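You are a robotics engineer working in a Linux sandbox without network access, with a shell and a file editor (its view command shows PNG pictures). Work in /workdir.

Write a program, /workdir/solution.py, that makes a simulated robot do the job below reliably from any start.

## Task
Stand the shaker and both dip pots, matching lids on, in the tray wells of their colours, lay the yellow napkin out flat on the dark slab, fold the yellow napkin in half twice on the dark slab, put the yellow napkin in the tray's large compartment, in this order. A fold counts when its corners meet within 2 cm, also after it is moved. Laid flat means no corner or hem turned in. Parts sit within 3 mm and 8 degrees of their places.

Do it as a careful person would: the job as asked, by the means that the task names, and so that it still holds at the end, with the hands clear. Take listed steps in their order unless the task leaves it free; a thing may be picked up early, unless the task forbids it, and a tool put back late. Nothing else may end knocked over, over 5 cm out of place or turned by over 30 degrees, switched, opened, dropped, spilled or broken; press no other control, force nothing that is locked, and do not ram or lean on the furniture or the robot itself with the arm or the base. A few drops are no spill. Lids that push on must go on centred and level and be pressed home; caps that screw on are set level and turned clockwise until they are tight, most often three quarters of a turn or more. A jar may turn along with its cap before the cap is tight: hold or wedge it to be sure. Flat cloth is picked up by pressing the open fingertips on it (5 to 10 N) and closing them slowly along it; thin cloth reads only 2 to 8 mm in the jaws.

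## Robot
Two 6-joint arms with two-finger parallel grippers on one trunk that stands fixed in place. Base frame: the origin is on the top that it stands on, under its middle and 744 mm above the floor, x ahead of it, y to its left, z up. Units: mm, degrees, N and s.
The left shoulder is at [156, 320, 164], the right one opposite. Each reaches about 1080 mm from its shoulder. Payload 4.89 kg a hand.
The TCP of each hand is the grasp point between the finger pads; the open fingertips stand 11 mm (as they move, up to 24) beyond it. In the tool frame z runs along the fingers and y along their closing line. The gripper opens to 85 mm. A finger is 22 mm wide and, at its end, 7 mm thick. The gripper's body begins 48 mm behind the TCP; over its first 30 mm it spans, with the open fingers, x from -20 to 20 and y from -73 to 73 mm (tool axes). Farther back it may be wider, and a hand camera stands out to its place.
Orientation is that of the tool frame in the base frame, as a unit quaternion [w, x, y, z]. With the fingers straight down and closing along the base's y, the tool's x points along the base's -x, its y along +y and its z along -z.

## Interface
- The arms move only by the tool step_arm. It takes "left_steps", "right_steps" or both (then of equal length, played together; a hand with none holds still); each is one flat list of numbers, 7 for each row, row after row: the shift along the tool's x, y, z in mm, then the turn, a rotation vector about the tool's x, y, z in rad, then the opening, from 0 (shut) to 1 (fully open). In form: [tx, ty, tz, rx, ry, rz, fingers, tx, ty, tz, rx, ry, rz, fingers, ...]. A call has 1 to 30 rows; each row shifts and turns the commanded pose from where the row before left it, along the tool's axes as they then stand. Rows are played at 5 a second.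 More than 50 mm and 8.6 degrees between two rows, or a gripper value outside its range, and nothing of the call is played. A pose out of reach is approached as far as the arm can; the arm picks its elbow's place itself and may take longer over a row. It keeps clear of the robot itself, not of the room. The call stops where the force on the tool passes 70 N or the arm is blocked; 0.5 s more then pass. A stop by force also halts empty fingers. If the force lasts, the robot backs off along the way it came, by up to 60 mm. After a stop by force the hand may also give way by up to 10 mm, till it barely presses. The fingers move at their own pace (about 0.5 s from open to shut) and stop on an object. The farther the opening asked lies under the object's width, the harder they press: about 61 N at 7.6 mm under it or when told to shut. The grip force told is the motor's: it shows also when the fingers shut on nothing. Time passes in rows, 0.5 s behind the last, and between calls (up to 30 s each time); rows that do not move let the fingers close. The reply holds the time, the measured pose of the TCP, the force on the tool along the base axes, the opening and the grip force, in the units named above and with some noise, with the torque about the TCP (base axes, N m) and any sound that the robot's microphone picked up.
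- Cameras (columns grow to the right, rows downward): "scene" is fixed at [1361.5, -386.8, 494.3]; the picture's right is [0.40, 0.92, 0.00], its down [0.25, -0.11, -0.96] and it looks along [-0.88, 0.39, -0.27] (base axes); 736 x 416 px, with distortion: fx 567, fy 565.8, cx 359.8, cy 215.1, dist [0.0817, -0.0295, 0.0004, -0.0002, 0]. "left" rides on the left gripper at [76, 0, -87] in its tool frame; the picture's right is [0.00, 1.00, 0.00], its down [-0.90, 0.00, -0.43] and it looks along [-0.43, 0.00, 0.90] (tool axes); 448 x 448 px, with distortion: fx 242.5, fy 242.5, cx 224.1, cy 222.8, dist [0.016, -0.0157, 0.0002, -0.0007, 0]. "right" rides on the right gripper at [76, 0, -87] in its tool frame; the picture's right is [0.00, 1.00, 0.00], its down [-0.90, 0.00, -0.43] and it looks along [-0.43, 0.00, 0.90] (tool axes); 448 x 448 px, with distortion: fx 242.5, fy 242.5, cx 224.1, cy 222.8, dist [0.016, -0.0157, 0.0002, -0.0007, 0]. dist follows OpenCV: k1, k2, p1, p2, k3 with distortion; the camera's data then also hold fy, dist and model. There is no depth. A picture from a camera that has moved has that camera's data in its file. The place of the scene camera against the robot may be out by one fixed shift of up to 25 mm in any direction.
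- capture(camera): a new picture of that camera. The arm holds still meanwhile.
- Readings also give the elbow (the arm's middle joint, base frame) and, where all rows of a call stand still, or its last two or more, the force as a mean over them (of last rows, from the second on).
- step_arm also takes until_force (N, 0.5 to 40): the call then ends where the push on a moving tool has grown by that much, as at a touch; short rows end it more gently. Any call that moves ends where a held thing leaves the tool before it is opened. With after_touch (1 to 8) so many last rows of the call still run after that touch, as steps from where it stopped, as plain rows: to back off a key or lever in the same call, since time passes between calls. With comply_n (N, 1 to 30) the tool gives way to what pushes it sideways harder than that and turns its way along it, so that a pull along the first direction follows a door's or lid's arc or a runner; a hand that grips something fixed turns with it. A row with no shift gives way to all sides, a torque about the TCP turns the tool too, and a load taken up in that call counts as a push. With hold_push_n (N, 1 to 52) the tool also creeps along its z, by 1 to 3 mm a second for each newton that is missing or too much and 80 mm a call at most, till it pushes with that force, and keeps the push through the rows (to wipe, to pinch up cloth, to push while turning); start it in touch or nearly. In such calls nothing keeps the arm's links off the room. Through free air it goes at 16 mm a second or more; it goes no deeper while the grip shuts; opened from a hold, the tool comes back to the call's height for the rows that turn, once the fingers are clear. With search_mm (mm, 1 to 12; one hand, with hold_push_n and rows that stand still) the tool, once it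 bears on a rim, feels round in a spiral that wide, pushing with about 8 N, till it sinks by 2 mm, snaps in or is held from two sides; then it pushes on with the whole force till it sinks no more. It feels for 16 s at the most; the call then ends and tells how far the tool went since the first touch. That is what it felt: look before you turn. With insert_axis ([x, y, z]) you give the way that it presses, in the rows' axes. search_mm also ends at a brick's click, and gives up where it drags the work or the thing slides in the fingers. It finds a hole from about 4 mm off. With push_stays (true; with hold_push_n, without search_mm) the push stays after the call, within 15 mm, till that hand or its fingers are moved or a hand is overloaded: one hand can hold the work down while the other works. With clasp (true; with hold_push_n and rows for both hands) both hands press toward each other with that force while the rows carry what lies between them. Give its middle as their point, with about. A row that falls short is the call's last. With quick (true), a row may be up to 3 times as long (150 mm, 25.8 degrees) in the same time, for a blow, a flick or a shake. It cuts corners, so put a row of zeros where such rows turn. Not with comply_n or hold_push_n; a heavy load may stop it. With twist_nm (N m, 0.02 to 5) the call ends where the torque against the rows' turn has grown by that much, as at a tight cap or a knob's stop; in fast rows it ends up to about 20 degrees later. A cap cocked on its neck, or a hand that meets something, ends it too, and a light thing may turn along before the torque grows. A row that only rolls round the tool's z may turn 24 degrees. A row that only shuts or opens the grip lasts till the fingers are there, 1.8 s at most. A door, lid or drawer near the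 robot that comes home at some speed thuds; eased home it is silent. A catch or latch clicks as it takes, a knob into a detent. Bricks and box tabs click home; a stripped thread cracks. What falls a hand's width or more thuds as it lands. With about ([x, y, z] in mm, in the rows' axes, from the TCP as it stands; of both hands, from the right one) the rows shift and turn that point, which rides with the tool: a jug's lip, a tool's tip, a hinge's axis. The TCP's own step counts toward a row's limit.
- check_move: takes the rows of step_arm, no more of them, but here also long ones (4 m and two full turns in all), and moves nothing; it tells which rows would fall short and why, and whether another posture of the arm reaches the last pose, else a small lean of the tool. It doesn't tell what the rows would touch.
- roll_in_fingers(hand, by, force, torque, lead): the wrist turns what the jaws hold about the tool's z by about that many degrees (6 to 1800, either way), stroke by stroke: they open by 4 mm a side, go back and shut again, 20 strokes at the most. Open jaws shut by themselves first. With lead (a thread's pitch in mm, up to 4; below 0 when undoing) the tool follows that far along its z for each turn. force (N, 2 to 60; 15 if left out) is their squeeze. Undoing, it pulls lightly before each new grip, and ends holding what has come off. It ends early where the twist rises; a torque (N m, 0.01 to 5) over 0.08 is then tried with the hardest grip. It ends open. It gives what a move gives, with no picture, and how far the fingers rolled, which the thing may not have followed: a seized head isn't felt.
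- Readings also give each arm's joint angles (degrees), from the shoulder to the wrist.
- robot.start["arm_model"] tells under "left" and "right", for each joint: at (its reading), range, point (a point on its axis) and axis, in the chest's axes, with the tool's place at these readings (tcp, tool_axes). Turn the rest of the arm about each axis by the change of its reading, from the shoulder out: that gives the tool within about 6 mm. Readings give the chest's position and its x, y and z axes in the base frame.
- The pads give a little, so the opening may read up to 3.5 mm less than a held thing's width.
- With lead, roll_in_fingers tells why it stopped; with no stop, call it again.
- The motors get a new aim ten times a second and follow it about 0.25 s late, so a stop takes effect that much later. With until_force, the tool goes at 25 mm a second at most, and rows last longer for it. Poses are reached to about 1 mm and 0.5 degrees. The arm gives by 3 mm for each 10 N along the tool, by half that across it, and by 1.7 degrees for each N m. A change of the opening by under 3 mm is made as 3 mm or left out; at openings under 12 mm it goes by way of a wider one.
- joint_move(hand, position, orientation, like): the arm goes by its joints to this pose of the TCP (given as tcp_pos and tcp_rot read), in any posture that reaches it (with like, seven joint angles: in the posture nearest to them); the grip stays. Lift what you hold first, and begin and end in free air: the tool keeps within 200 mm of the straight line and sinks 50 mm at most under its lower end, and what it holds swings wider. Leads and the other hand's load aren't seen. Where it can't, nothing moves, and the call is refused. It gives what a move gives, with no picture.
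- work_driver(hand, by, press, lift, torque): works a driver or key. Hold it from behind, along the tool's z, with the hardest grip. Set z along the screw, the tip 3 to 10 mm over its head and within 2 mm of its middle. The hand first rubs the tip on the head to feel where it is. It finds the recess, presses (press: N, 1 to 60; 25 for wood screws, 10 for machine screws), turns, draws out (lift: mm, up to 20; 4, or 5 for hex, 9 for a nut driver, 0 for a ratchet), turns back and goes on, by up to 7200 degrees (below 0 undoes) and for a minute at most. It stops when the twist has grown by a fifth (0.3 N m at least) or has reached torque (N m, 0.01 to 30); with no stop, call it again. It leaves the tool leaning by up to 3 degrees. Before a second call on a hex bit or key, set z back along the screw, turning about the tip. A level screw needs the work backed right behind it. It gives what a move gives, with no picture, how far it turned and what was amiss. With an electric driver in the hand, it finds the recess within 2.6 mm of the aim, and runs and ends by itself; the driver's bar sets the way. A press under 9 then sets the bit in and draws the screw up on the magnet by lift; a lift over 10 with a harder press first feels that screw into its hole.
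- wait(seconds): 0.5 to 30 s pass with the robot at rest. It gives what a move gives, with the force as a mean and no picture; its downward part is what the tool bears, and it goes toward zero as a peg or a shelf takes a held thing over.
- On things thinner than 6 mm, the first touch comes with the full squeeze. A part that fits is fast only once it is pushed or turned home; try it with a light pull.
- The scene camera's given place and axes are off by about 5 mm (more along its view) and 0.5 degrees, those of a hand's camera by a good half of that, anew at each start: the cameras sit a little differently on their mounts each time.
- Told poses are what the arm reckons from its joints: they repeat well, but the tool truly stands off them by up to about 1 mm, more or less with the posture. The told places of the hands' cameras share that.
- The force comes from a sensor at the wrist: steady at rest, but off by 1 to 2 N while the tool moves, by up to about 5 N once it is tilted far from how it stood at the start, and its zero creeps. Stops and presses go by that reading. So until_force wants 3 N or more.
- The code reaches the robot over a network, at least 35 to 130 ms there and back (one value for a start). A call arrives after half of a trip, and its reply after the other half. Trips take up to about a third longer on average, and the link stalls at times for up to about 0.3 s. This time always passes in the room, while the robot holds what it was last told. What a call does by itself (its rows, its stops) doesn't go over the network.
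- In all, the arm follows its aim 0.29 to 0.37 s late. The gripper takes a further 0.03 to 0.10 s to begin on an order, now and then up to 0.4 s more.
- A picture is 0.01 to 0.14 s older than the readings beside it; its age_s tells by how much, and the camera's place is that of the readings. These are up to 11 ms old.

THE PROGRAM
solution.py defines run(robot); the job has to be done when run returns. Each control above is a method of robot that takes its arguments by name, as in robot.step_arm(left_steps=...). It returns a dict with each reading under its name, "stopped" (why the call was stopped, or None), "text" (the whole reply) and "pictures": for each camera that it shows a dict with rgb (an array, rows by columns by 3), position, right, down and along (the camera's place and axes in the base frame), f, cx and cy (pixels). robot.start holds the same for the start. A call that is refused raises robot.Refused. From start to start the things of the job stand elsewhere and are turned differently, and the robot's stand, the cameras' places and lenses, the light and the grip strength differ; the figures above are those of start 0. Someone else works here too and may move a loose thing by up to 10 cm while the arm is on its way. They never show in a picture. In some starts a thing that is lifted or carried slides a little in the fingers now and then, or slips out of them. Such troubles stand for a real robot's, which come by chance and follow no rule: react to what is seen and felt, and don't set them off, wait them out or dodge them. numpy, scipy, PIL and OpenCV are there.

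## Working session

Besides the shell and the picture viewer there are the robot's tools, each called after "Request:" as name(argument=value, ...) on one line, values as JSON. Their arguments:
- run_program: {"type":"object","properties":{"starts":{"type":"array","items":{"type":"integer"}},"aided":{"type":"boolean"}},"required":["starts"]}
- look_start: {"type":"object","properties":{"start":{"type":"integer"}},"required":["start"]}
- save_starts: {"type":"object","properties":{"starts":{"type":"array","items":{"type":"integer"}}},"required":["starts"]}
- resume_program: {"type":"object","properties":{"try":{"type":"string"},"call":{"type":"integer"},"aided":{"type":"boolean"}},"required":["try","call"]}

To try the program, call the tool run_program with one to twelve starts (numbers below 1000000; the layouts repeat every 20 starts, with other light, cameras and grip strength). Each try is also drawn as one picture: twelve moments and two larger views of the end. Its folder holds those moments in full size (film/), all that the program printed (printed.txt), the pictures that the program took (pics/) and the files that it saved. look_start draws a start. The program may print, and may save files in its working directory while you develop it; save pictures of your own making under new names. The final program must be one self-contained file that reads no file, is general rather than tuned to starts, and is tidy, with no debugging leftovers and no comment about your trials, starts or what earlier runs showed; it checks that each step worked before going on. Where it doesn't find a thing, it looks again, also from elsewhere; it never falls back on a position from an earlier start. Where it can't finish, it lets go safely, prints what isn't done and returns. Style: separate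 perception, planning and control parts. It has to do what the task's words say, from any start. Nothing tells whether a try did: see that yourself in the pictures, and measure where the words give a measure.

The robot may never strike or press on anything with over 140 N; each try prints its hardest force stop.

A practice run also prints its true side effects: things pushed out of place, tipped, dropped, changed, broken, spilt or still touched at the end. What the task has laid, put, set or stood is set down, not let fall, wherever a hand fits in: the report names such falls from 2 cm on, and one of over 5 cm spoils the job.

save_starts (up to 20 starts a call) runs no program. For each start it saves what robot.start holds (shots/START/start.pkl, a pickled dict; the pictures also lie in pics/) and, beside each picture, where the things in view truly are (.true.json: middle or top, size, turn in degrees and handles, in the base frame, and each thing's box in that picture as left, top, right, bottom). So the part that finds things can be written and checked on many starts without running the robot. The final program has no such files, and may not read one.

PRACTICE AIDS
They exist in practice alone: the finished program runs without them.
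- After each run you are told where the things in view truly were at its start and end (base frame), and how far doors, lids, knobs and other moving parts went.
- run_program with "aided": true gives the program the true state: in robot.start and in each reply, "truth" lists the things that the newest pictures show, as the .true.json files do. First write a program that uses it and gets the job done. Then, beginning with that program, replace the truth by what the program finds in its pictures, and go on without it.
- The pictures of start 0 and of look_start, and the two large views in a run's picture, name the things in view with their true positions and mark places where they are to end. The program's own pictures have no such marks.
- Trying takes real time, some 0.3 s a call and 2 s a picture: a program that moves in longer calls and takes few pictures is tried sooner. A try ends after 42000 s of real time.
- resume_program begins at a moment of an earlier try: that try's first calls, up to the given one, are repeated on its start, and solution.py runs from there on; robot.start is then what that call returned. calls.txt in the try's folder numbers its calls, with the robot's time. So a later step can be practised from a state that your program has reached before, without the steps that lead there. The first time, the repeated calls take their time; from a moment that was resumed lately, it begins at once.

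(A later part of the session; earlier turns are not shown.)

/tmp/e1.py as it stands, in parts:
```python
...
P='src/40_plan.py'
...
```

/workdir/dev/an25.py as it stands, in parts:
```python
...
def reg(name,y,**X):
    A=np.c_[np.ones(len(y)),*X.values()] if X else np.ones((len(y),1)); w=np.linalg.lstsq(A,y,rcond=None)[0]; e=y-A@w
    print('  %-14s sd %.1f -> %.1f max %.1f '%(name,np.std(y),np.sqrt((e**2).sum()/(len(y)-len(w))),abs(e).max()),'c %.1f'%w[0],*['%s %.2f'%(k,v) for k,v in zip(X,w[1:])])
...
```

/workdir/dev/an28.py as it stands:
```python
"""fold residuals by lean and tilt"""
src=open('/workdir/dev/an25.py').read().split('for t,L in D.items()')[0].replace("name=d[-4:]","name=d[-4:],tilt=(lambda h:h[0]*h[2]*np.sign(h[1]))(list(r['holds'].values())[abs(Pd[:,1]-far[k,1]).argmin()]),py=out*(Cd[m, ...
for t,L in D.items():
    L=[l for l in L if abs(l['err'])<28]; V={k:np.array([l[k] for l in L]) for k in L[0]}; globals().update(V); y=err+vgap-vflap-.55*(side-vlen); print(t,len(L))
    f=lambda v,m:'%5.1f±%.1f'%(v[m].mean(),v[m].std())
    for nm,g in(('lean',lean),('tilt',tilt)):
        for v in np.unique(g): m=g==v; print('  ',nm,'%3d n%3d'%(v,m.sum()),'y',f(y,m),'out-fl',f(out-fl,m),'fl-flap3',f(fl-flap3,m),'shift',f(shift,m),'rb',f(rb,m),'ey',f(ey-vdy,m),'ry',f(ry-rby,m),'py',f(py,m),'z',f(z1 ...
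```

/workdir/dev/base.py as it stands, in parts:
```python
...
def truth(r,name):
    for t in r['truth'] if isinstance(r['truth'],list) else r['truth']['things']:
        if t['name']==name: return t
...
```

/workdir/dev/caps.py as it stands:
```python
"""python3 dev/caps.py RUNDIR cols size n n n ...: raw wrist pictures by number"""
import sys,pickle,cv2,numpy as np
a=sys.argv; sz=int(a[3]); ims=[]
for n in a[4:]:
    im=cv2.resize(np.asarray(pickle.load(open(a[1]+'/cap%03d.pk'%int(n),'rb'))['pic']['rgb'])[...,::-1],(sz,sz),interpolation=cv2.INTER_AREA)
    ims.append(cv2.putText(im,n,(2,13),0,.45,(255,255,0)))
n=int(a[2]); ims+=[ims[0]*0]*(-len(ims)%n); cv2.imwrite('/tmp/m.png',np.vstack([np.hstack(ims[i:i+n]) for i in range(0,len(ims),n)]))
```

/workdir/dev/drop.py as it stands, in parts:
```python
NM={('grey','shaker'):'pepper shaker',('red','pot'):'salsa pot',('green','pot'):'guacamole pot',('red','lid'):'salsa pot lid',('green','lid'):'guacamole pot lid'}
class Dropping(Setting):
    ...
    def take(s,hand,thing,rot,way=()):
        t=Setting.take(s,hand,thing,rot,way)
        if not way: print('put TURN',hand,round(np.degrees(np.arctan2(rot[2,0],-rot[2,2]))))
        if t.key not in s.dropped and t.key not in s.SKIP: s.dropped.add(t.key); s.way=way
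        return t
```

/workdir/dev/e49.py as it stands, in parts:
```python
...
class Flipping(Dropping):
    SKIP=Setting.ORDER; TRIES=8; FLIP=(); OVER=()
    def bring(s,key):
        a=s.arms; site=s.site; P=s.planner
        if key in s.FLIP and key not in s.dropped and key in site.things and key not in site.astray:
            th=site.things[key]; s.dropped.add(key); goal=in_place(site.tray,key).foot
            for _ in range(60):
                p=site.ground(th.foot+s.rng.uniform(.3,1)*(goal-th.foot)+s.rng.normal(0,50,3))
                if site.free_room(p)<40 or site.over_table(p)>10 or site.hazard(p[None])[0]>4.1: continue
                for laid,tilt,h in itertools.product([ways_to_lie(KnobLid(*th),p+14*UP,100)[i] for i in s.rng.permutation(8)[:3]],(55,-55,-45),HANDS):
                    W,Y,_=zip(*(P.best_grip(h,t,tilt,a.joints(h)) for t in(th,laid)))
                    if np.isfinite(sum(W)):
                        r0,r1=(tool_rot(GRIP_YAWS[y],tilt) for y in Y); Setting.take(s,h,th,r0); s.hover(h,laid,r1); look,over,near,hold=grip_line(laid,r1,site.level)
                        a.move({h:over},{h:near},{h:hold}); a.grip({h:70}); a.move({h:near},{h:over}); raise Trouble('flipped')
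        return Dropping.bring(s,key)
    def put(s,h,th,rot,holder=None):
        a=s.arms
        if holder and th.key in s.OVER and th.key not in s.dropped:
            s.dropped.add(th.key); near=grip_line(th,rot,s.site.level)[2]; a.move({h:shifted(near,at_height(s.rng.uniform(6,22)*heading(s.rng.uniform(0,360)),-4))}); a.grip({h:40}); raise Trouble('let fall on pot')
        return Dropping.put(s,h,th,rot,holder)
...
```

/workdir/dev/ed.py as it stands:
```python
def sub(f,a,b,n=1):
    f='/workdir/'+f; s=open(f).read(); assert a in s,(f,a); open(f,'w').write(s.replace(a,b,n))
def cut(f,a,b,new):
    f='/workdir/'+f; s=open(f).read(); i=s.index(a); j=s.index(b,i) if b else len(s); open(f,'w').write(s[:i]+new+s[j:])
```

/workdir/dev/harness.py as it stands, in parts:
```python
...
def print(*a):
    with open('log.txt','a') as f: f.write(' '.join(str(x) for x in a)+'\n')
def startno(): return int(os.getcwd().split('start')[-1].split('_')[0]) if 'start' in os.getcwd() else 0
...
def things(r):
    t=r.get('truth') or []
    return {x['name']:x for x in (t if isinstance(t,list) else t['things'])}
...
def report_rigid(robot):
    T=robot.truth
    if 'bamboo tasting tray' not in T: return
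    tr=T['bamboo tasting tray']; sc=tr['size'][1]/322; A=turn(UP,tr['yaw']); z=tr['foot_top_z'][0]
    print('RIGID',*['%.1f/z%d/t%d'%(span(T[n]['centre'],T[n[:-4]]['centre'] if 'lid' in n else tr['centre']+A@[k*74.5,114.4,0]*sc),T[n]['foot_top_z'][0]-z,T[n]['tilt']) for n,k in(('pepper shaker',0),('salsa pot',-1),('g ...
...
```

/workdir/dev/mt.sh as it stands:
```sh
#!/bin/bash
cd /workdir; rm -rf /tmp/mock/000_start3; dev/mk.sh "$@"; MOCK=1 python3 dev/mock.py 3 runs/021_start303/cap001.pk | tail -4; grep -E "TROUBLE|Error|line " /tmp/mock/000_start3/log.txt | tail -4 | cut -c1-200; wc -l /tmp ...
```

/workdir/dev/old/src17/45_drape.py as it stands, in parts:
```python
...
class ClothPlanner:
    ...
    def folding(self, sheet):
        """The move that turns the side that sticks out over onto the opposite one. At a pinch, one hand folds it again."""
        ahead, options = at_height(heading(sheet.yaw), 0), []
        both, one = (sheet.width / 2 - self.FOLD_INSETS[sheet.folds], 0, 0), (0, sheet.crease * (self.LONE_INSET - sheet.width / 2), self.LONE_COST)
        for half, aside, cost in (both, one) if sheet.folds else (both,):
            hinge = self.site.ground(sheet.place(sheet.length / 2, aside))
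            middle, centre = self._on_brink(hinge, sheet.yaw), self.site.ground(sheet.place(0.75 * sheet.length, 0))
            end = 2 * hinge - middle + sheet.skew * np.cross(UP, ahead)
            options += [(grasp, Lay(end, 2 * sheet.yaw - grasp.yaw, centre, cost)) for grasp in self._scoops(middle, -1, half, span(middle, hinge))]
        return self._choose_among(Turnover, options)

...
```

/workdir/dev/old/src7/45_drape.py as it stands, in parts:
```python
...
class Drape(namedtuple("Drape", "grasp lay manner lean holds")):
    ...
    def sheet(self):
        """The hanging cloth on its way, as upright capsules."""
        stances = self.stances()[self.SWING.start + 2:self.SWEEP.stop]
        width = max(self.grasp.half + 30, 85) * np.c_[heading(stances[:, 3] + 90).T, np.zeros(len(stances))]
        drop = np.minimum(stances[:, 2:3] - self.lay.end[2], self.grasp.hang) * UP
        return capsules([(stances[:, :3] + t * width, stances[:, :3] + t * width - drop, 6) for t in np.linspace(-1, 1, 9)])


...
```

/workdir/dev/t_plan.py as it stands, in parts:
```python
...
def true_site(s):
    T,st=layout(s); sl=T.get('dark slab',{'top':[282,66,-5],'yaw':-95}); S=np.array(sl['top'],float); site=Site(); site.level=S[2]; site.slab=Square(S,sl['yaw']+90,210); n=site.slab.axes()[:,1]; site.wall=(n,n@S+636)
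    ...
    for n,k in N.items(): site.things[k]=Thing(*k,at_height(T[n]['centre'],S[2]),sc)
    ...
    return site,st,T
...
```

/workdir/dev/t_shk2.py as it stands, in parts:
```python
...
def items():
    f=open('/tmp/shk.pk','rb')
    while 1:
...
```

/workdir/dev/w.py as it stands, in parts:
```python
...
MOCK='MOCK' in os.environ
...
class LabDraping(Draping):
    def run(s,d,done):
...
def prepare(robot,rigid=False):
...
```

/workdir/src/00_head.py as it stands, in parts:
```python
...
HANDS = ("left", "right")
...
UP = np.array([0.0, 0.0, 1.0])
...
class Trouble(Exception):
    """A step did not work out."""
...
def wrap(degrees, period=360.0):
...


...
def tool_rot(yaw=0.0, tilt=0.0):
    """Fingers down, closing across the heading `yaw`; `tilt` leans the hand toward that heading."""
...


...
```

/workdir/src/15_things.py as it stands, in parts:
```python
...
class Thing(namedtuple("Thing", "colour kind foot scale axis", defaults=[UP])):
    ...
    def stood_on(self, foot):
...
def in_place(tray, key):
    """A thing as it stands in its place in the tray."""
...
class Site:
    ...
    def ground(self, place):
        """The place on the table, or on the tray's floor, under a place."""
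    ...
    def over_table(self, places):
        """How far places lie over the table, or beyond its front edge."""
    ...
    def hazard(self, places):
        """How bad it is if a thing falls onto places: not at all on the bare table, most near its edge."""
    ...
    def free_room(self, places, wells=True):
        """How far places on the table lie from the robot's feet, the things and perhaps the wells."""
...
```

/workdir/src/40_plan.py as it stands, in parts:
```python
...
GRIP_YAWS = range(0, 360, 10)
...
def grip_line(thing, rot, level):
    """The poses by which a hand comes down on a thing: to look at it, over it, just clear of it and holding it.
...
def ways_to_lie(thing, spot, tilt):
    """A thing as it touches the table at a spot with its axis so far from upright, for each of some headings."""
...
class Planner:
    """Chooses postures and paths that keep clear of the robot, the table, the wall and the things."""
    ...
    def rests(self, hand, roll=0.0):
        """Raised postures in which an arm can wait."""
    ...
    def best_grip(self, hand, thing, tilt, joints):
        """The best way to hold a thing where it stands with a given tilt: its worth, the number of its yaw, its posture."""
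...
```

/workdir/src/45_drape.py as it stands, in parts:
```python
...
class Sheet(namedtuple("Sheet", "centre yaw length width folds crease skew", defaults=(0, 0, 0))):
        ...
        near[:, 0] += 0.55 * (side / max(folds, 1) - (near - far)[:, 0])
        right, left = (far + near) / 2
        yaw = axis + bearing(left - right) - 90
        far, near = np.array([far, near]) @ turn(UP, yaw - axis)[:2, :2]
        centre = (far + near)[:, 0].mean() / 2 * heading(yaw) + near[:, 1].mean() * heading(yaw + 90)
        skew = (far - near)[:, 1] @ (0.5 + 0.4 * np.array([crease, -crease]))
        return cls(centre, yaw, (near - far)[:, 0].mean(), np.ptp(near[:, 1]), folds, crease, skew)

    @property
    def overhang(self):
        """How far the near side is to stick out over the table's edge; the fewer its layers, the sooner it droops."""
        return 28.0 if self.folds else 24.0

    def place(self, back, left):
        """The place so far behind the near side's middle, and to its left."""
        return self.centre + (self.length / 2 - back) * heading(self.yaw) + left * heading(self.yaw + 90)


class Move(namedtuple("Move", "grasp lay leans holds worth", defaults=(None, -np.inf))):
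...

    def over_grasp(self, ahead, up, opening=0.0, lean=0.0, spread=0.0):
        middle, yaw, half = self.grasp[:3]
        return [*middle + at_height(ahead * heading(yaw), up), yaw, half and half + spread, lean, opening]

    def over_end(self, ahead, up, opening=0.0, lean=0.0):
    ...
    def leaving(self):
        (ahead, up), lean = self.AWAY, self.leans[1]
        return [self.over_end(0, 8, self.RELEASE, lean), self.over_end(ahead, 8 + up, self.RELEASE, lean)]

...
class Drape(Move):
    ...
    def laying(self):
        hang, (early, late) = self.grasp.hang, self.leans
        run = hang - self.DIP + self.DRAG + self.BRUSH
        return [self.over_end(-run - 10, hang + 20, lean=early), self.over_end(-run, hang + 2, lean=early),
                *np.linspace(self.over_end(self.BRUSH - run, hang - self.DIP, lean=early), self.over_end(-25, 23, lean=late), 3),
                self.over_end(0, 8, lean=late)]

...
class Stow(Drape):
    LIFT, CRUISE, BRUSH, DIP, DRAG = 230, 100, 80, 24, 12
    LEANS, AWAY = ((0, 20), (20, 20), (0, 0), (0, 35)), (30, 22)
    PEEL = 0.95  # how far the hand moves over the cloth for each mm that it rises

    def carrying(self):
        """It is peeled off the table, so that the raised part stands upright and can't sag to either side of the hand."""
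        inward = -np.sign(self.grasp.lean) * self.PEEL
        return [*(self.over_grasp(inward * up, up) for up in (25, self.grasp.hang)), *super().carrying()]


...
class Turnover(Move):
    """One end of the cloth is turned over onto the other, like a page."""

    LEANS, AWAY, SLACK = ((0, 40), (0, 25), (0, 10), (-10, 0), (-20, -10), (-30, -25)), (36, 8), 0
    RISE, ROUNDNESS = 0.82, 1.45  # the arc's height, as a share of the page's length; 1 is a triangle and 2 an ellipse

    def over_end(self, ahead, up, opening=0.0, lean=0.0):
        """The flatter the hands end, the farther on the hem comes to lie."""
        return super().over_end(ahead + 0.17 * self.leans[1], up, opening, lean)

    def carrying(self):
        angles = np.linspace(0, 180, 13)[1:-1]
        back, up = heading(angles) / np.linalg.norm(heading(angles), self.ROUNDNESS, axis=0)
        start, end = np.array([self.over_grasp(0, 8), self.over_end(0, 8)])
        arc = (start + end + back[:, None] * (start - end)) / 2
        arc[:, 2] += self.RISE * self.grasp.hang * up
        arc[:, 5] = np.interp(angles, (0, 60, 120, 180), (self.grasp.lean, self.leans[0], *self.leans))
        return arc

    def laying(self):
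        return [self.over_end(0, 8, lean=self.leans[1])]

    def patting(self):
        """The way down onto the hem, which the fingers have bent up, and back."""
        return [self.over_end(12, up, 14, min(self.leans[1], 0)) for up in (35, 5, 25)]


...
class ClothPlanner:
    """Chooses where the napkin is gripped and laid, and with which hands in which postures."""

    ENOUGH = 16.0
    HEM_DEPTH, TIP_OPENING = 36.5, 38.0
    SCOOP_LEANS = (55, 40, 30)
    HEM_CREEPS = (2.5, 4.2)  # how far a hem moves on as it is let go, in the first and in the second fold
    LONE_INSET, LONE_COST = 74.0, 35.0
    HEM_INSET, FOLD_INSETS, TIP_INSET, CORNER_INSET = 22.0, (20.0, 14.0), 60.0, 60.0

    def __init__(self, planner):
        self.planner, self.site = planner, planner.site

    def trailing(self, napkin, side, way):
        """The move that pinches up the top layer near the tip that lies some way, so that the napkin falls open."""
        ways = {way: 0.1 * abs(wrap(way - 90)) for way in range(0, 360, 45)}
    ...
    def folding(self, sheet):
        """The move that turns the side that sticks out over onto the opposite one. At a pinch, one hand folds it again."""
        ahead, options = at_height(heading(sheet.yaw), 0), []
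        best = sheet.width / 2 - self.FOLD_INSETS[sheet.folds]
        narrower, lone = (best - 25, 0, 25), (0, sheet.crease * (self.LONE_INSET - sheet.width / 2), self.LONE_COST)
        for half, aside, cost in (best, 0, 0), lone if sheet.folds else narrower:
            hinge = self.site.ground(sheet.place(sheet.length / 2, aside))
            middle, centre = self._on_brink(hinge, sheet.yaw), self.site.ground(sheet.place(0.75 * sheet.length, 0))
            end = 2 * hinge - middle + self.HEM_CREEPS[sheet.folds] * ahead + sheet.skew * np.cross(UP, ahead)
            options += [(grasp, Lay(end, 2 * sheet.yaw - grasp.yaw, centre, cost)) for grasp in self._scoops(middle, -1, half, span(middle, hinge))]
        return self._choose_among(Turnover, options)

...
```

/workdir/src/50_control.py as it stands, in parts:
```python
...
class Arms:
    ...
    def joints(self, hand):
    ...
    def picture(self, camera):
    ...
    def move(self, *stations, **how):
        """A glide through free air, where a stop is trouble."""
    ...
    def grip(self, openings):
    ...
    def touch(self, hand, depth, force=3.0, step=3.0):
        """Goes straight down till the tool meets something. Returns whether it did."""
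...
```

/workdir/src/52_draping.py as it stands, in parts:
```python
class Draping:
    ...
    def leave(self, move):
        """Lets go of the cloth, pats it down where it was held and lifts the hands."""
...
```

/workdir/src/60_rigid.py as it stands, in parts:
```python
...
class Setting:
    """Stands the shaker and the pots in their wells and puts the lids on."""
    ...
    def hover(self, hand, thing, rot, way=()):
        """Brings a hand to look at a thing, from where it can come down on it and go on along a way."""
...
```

```bash
cd /workdir; grep -B5 -A4 "cap116" runs/042_start3052/log.txt | cut -c1-150; tail -1 runs/042_start3052/rec.jsonl | python3 -c "
import json,sys; r=json.loads(sys.stdin.read()); print({k:r[k] for k in('grasp','lay','leans','holds','comp','slab')})"; python3 dev/caps.py runs/042_start3052 4 400 114 115 118 120; ls runs/042_start3052/film | tr '\n' ' '
```

```text
tag 115 lab A 0.24
  #517 t1144.9 step L [280.6, 654.6, 257.4] F[-0.2, -0.7, -0.5] w2.8 g88  
  #518 t1146.3 step L [239.0, 717.7, 257.8] F[0.3, -1.5, -0.2] w2.8 g88  
  #519 t1153.1 step L [328.3, 584.6, 69.6] F[-0.2, -1.0, 0.4] w2.8 g88  
  #520 t1155.1 step L [354.6, 544.6, 35.5] F[-0.9, 0.2, 8.6] w2.8 g88  
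  #521 cap116 left
tag 116 lab A 0.25
  #522 t1158.0 step L [280.8, 654.5, 257.7] F[-0.1, -1.2, -0.6] w2.8 g88  
  #523 t1159.5 step L [238.9, 718.3, 257.8] F[0.3, -1.2, -0.1] w2.8 g88  
  #524 t1166.3 step L [328.2, 584.6, 69.7] F[-0.3, -1.3, 0.1] w2.8 g88  
{'grasp': {'middle': [539.5, 25.3, -8.8], 'yaw': -2.1388658335838215, 'half': 0, 'opening': 85.0, 'hang': 132.87885777014725, 'ahead': 0, 'lean': 55}, 'lay': {'end': [351.0, 550.2, -2.6], 'yaw': -56.508984481893776, 'centre': [306.2, 583.5, -2.6], 'cost': 0}, 'leans': [20, 20], 'holds': {'left': [0, 90, -15]}, 'comp': [[320.1, 573.5, -2.8], -237.8018405391044, 109.31485649099311], 'slab': [[310.3, 143.6, -8.8], -2.138865833583823, 209.89819020187693]}
00_0s.png 01_41s.png 02_81s.png 03_125s.png 04_186s.png 05_278s.png 06_401s.png 07_574s.png 08_799s.png 09_937s.png 10_1101s.png 11_1225s.png 
```

View /tmp/m.png

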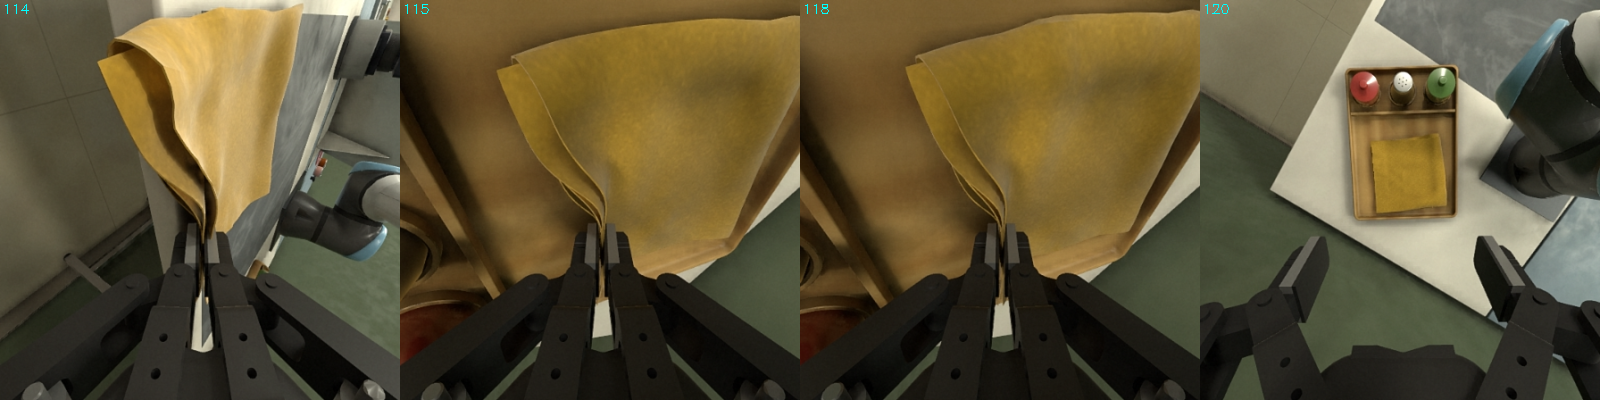

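```bash
cd /workdir; python3 - <<'EOF'
import glob,json,collections
D=collections.defaultdict(list)
for d in sorted(glob.glob('runs/04[012]_*')):
    try: R=[json.loads(l) for l in open(d+'/rec.jsonl')]
    except: continue
    for r in R:
        if r['tag'] in('f1','f2','in') and 'Fd' in r: D[r['tag'],r['leans'][1]]+=[round(f[2]) for f in r['Fd']]
for k in sorted(D): print(k,sorted(D[k])[-14:])
EOF
```

```text
('f1', -10) [1, 3]
('f1', 0) [1, 3, 4, 4, 4, 4]
('f1', 10) [1, 3, 5, 5]
('f1', 25) [1, 1, 1, 1, 1, 1, 2, 2, 2, 2, 2, 2, 4, 4]
('f1', 40) [0, 0, 1, 1, 1, 1, 1, 2, 2, 2, 2, 2, 2, 3]
('f2', 0) [1, 2, 2, 2, 3, 4, 4, 4, 4, 5, 8, 11]
('f2', 10) [0, 2, 2, 2, 4, 4, 4, 6, 9, 9, 12]
('f2', 25) [2, 2, 2, 2, 3, 3, 3, 4, 4, 4, 5, 5, 5, 6]
('f2', 40) [0, 0, 0, 0, 0, 1, 1, 2, 2, 2, 2, 2, 3, 4]
('in', 0) [7]
('in', 20) [7, 9]
('in', 35) [0, 0, 3, 3, 4, 5, 5, 7]
```

```bash
cd /workdir; cat > /tmp/x.py <<'EOF'
src=open('/workdir/dev/an28.py').read().split('\nfor t,L in D.items()')[0].replace('name=d[-4:],tilt','name=d[-4:],k=k,s1=(C0-(np.array(r[\'Cr\'])-z)@F)[b,0].mean(),sy=(Cd-C0)[b,1].mean(),sk=e[1]-g[1],off=wrap(r[\'lay\'][\'yaw\']-r[\'grasp\'][\'yaw\']),tilt'); exec(src)
for t,L in D.items():
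    L=[l for l in L if abs(l['err'])<28]; V={k:np.array([l[k] for l in L]) for k in L[0]}; globals().update(V); y=err+vgap-vflap-.55*(side-vlen); print(t,len(L)); o=2*k-1
    reg('s1',s1); s2=shift-s1-rb; reg('s2',s2); reg('s2',s2,o=o,sk=sk*o,off=off*o,short=side-vlen,fz=farz,lean=lean,gap=gap); reg('sy',sy,sk=sk,off=off,o=o)
    reg('y',y,lean=lean,s1=s1,s2=s2); reg('y',y,lean=lean,o=o,sk=sk*o,off=off*o); reg('ey',ey,vdy=vdy,o=o,sk=sk*o,off=off*o,short=side-vlen)
    if t=='f1':
        p=[(i,i+1) for i in range(len(L)-1) if name[i]==name[i+1] and k[i]<k[i+1]]; a,b=np.array(p).T
        for n,v in(('s2',s2),('y',y),('ey',ey),('out',out-fl),('fl',fl-vflap)): print('   corr',n,np.corrcoef(v[a],v[b])[0,1].round(2))
EOF
python3 /tmp/x.py 035 037 039 040 041 042
```

```text
f1 130
  s1             sd 1.4 -> 1.4 max 16.0  c -0.1
  s2             sd 2.3 -> 2.3 max 8.9  c 2.1
  s2             sd 2.3 -> 1.9 max 7.9  c 4.1 o 0.44 sk 0.24 off -0.45 short -0.02 fz 0.24 lean -0.05 gap -0.06
  sy             sd 1.2 -> 1.1 max 5.9  c -0.1 sk -0.00 off 0.04 o -0.51
  y              sd 4.9 -> 4.4 max 12.4  c 1.2 lean -0.12 s1 -0.97 s2 0.00
  y              sd 4.9 -> 4.0 max 12.1  c 1.3 lean -0.12 o -1.28 sk -0.27 off -1.68
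  ey             sd 4.3 -> 3.8 max 22.5  c -1.9 vdy 0.73 o 1.00 sk -0.26 off 0.04 short -0.02
   corr s2 -0.17
   corr y 0.23
   corr ey 0.15
   corr out 0.38
   corr fl 0.13
f2 48
  s1             sd 0.4 -> 0.4 max 2.6  c -0.1
  s2             sd 2.0 -> 2.0 max 4.4  c 1.8
  s2             sd 2.0 -> 1.8 max 5.2  c -0.6 o -0.04 sk 0.36 off -0.18 short 0.11 fz 0.20 lean 0.02 gap 0.03
  sy             sd 1.3 -> 1.3 max 3.6  c 0.1 sk -0.12 off 0.17 o -0.16
  y              sd 5.8 -> 4.1 max 12.7  c 5.7 lean -0.19 s1 -2.65 s2 -1.26
  y              sd 5.8 -> 4.8 max 15.9  c 3.2 lean -0.21 o 0.62 sk -0.83 off 0.56
  ey             sd 4.3 -> 3.9 max 10.8  c 0.5 vdy 0.86 o 0.26 sk 1.15 off -0.62 short 0.04
```

```bash
cd /workdir; cp src/45_drape.py dev/old/45_drape_calibrated8.py; cat > /tmp/e.py <<'EOF'
import sys; sys.path.insert(0,'/workdir/dev')
from ed import *
f='src/45_drape.py'
sub(f,'ahead + 0.17 * self.leans[1]','ahead + 0.1 * self.leans[1] - 1')
sub(f,'end = 2 * hinge - middle + self.HEM_CREEPS[sheet.folds] * ahead + sheet.skew','end = 2 * hinge - middle + sheet.skew')
sub(f,'    HEM_CREEPS = (2.5, 4.2)  # how far a hem moves on as it is let go, in the first and in the second fold\n','')
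sub(f,'''    def over_grasp(self''','''    @property
    def low(self):
        """The height at which the fingers let go."""
        return 8

    def over_grasp(self''')
sub(f,'[self.over_end(0, 8, self.RELEASE, lean), self.over_end(ahead, 8 + up, self.RELEASE, lean)]','[self.over_end(0, self.low, self.RELEASE, lean), self.over_end(ahead, self.low + up, self.RELEASE, lean)]')
sub(f,'self.over_end(0, 8, lean=late)]','self.over_end(0, self.low, lean=late)]')
sub(f,'''over the cloth for each mm that it rises
''','''over the cloth for each mm that it rises
    low = 12
''')
sub(f,'''1 is a triangle and 2 an ellipse

''','''1 is a triangle and 2 an ellipse

    @property
    def low(self):
        """Steep fingers stay higher, or they would drag the layers under them along as they leave."""
        return 13 - 0.12 * abs(self.leans[1])

''')
sub(f,'[self.over_grasp(0, 8), self.over_end(0, 8)]','[self.over_grasp(0, 8), self.over_end(0, self.low)]')
sub(f,'return [self.over_end(0, 8, lean=self.leans[1])]','return [self.over_end(0, self.low, lean=self.leans[1])]')
sub('dev/e49.py','p+14*UP,100)[i] for i in s.rng.permutation(8)[:3]],(55,-55,-45),HANDS)','p+35*UP,119)[i] for i in s.rng.permutation(8)[:4]],(60,-60),HANDS)')
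EOF
python3 /tmp/e.py; cat > dev/e50.py <<'EOF'
class F50(LabFolding):
    LOOKS=16
    def after(s,was,st,nap):
        Turnover.LEANS=s.LOW if st==2 else s.ALL
        if s.n>s.LOOKS: raise Stop
def main(robot):
    eyes=prepare(robot); k=startno()//20%12; F50.ALL=Turnover.LEANS; F50.LOW=Turnover.LEANS[(2,3,1)[k%3]:]
    if not MOCK:
        del eyes.THINGS; R,G=('red','lid'),('green','lid'); Flipping.FLIP=[R] if k%2 else [G]; Flipping.TRIES=5
        ok=Flipping(eyes).run(); print('left',ok); report_rigid(robot)
    try: print('left',F50(eyes).run())
    except Stop: pass
EOF
dev/mt.sh dev/w.py dev/drop.py dev/e48.py dev/e49.py dev/e50.py; cd dev; cat > /tmp/x.py <<'EOF'
import sys; sys.path.insert(0,'.')
from t_plan import *
class KnobLid(Thing): overturned=False
for s in range(0,20,2):
    site,st,T=true_site(s); site.brink=233.; P=Planner(site); J={h:P.rests(h)[0] for h in HANDS}; th=site.things['green','lid']; p=site.slab.centre
    print(s,[(t,h[0]) for t,h in itertools.product((60,-60),HANDS) if np.isfinite(P.best_grip(h,th,t,J[h])[0]) and any(np.isfinite(P.best_grip(h,l,t,J[h])[0]) for l in ways_to_lie(KnobLid(*th),p+35*UP,119))],end=' ')
EOF
python3 /tmp/x.py; python3 -c "
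print([3120+20*k+l for k,l in enumerate((0,2,5,7,14,15,16,19,4,8,18,1))])"
```

```text
mock done 3 351
10 /tmp/mock/000_start3/rec.jsonl
0 [(-60, 'l')] 2 [] 4 [] 6 [] 8 [] 10 [] 12 [] 14 [] 16 [(60, 'l'), (60, 'r')] 18 [] [3120, 3142, 3165, 3187, 3214, 3235, 3256, 3279, 3284, 3308, 3338, 3341]
```

```bash
cd /workdir; python3 - <<'EOF'
import sys; sys.path.insert(0,'dev')
from ed import *
cut('dev/e49.py','    def bring(s,key):','    def put(s,h','''    def flip(s,th,goal):
        a=s.arms; site=s.site; P=s.planner
        for i in range(90):
            p=site.ground(th.foot+s.rng.uniform(0,1)*(goal-th.foot)+s.rng.normal(0,70,3))
            if site.free_room(p)<45 or site.over_table(p)>10 or site.hazard(p[None])[0]>4.1: continue
            for laid,tilt,h in itertools.product([ways_to_lie(KnobLid(*th),p+16*UP,116-i/5)[j] for j in s.rng.permutation(8)[:3]],(55,-55,-48),HANDS):
                W,Y,_=zip(*(P.best_grip(h,t,tilt,a.joints(h)) for t in(th,laid)))
                if np.isfinite(sum(W)):
                    r0,r1=(tool_rot(GRIP_YAWS[y],tilt) for y in Y); Setting.take(s,h,th,r0); s.hover(h,laid,r1); look,over,near,hold=grip_line(laid,r1,site.level)
                    a.move({h:over},{h:near},{h:hold}); a.touch(h,12,step=1.5); a.grip({h:70}); a.move({h:near},{h:over},{h:look}); a.picture(h); print('put FLIP',116-i/5,a.robot.truth[NM[th.key]]['tilt']); return
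    def bring(s,key):
        site=s.site
        if key in s.FLIP and key not in s.dropped and key in site.things and key not in site.astray:
            for _ in range(5):
                s.flip(site.things[key],in_place(site.tray,key).foot); s.dropped.add(key); t=s.arms.robot.truth[NM[key]]
                if t['tilt']>8: break
                site.things[key]=site.things[key].stood_on(site.ground(np.array(t['centre']))); site.astray.discard(key)
            raise Trouble('flipped')
        return Dropping.bring(s,key)
''')
EOF
dev/mt.sh dev/w.py dev/drop.py dev/e48.py dev/e49.py dev/e50.py; grep -n "def touch" -A12 src/50_control.py
```

```text
mock done 3 351
10 /tmp/mock/000_start3/rec.jsonl
117:    def touch(self, hand, depth, force=3.0, step=3.0):
118-        """Goes straight down till the tool meets something. Returns whether it did."""
119-        return bool(self.glide({hand: shifted(self.aim[hand], -depth * UP)}, step=step, until_force=force))
120-
121-    def press(self, hands, force):
122-        """Lowers hands from just over the table till each bears on it with this force, or a little more."""
123-        self.wait()
124-        free = {hand: self.force(hand)[2] for hand in hands}
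125-        for _ in range(14):
126-            missing = {hand: force - self.force(hand)[2] + free[hand] for hand in hands}
127-            downs = {hand: 0 if -4 < lack < 1 else 1.5 if lack > force - 0.5 else self.GIVE * lack for hand, lack in missing.items()}
128-            if not any(downs.values()):
129-                return
```

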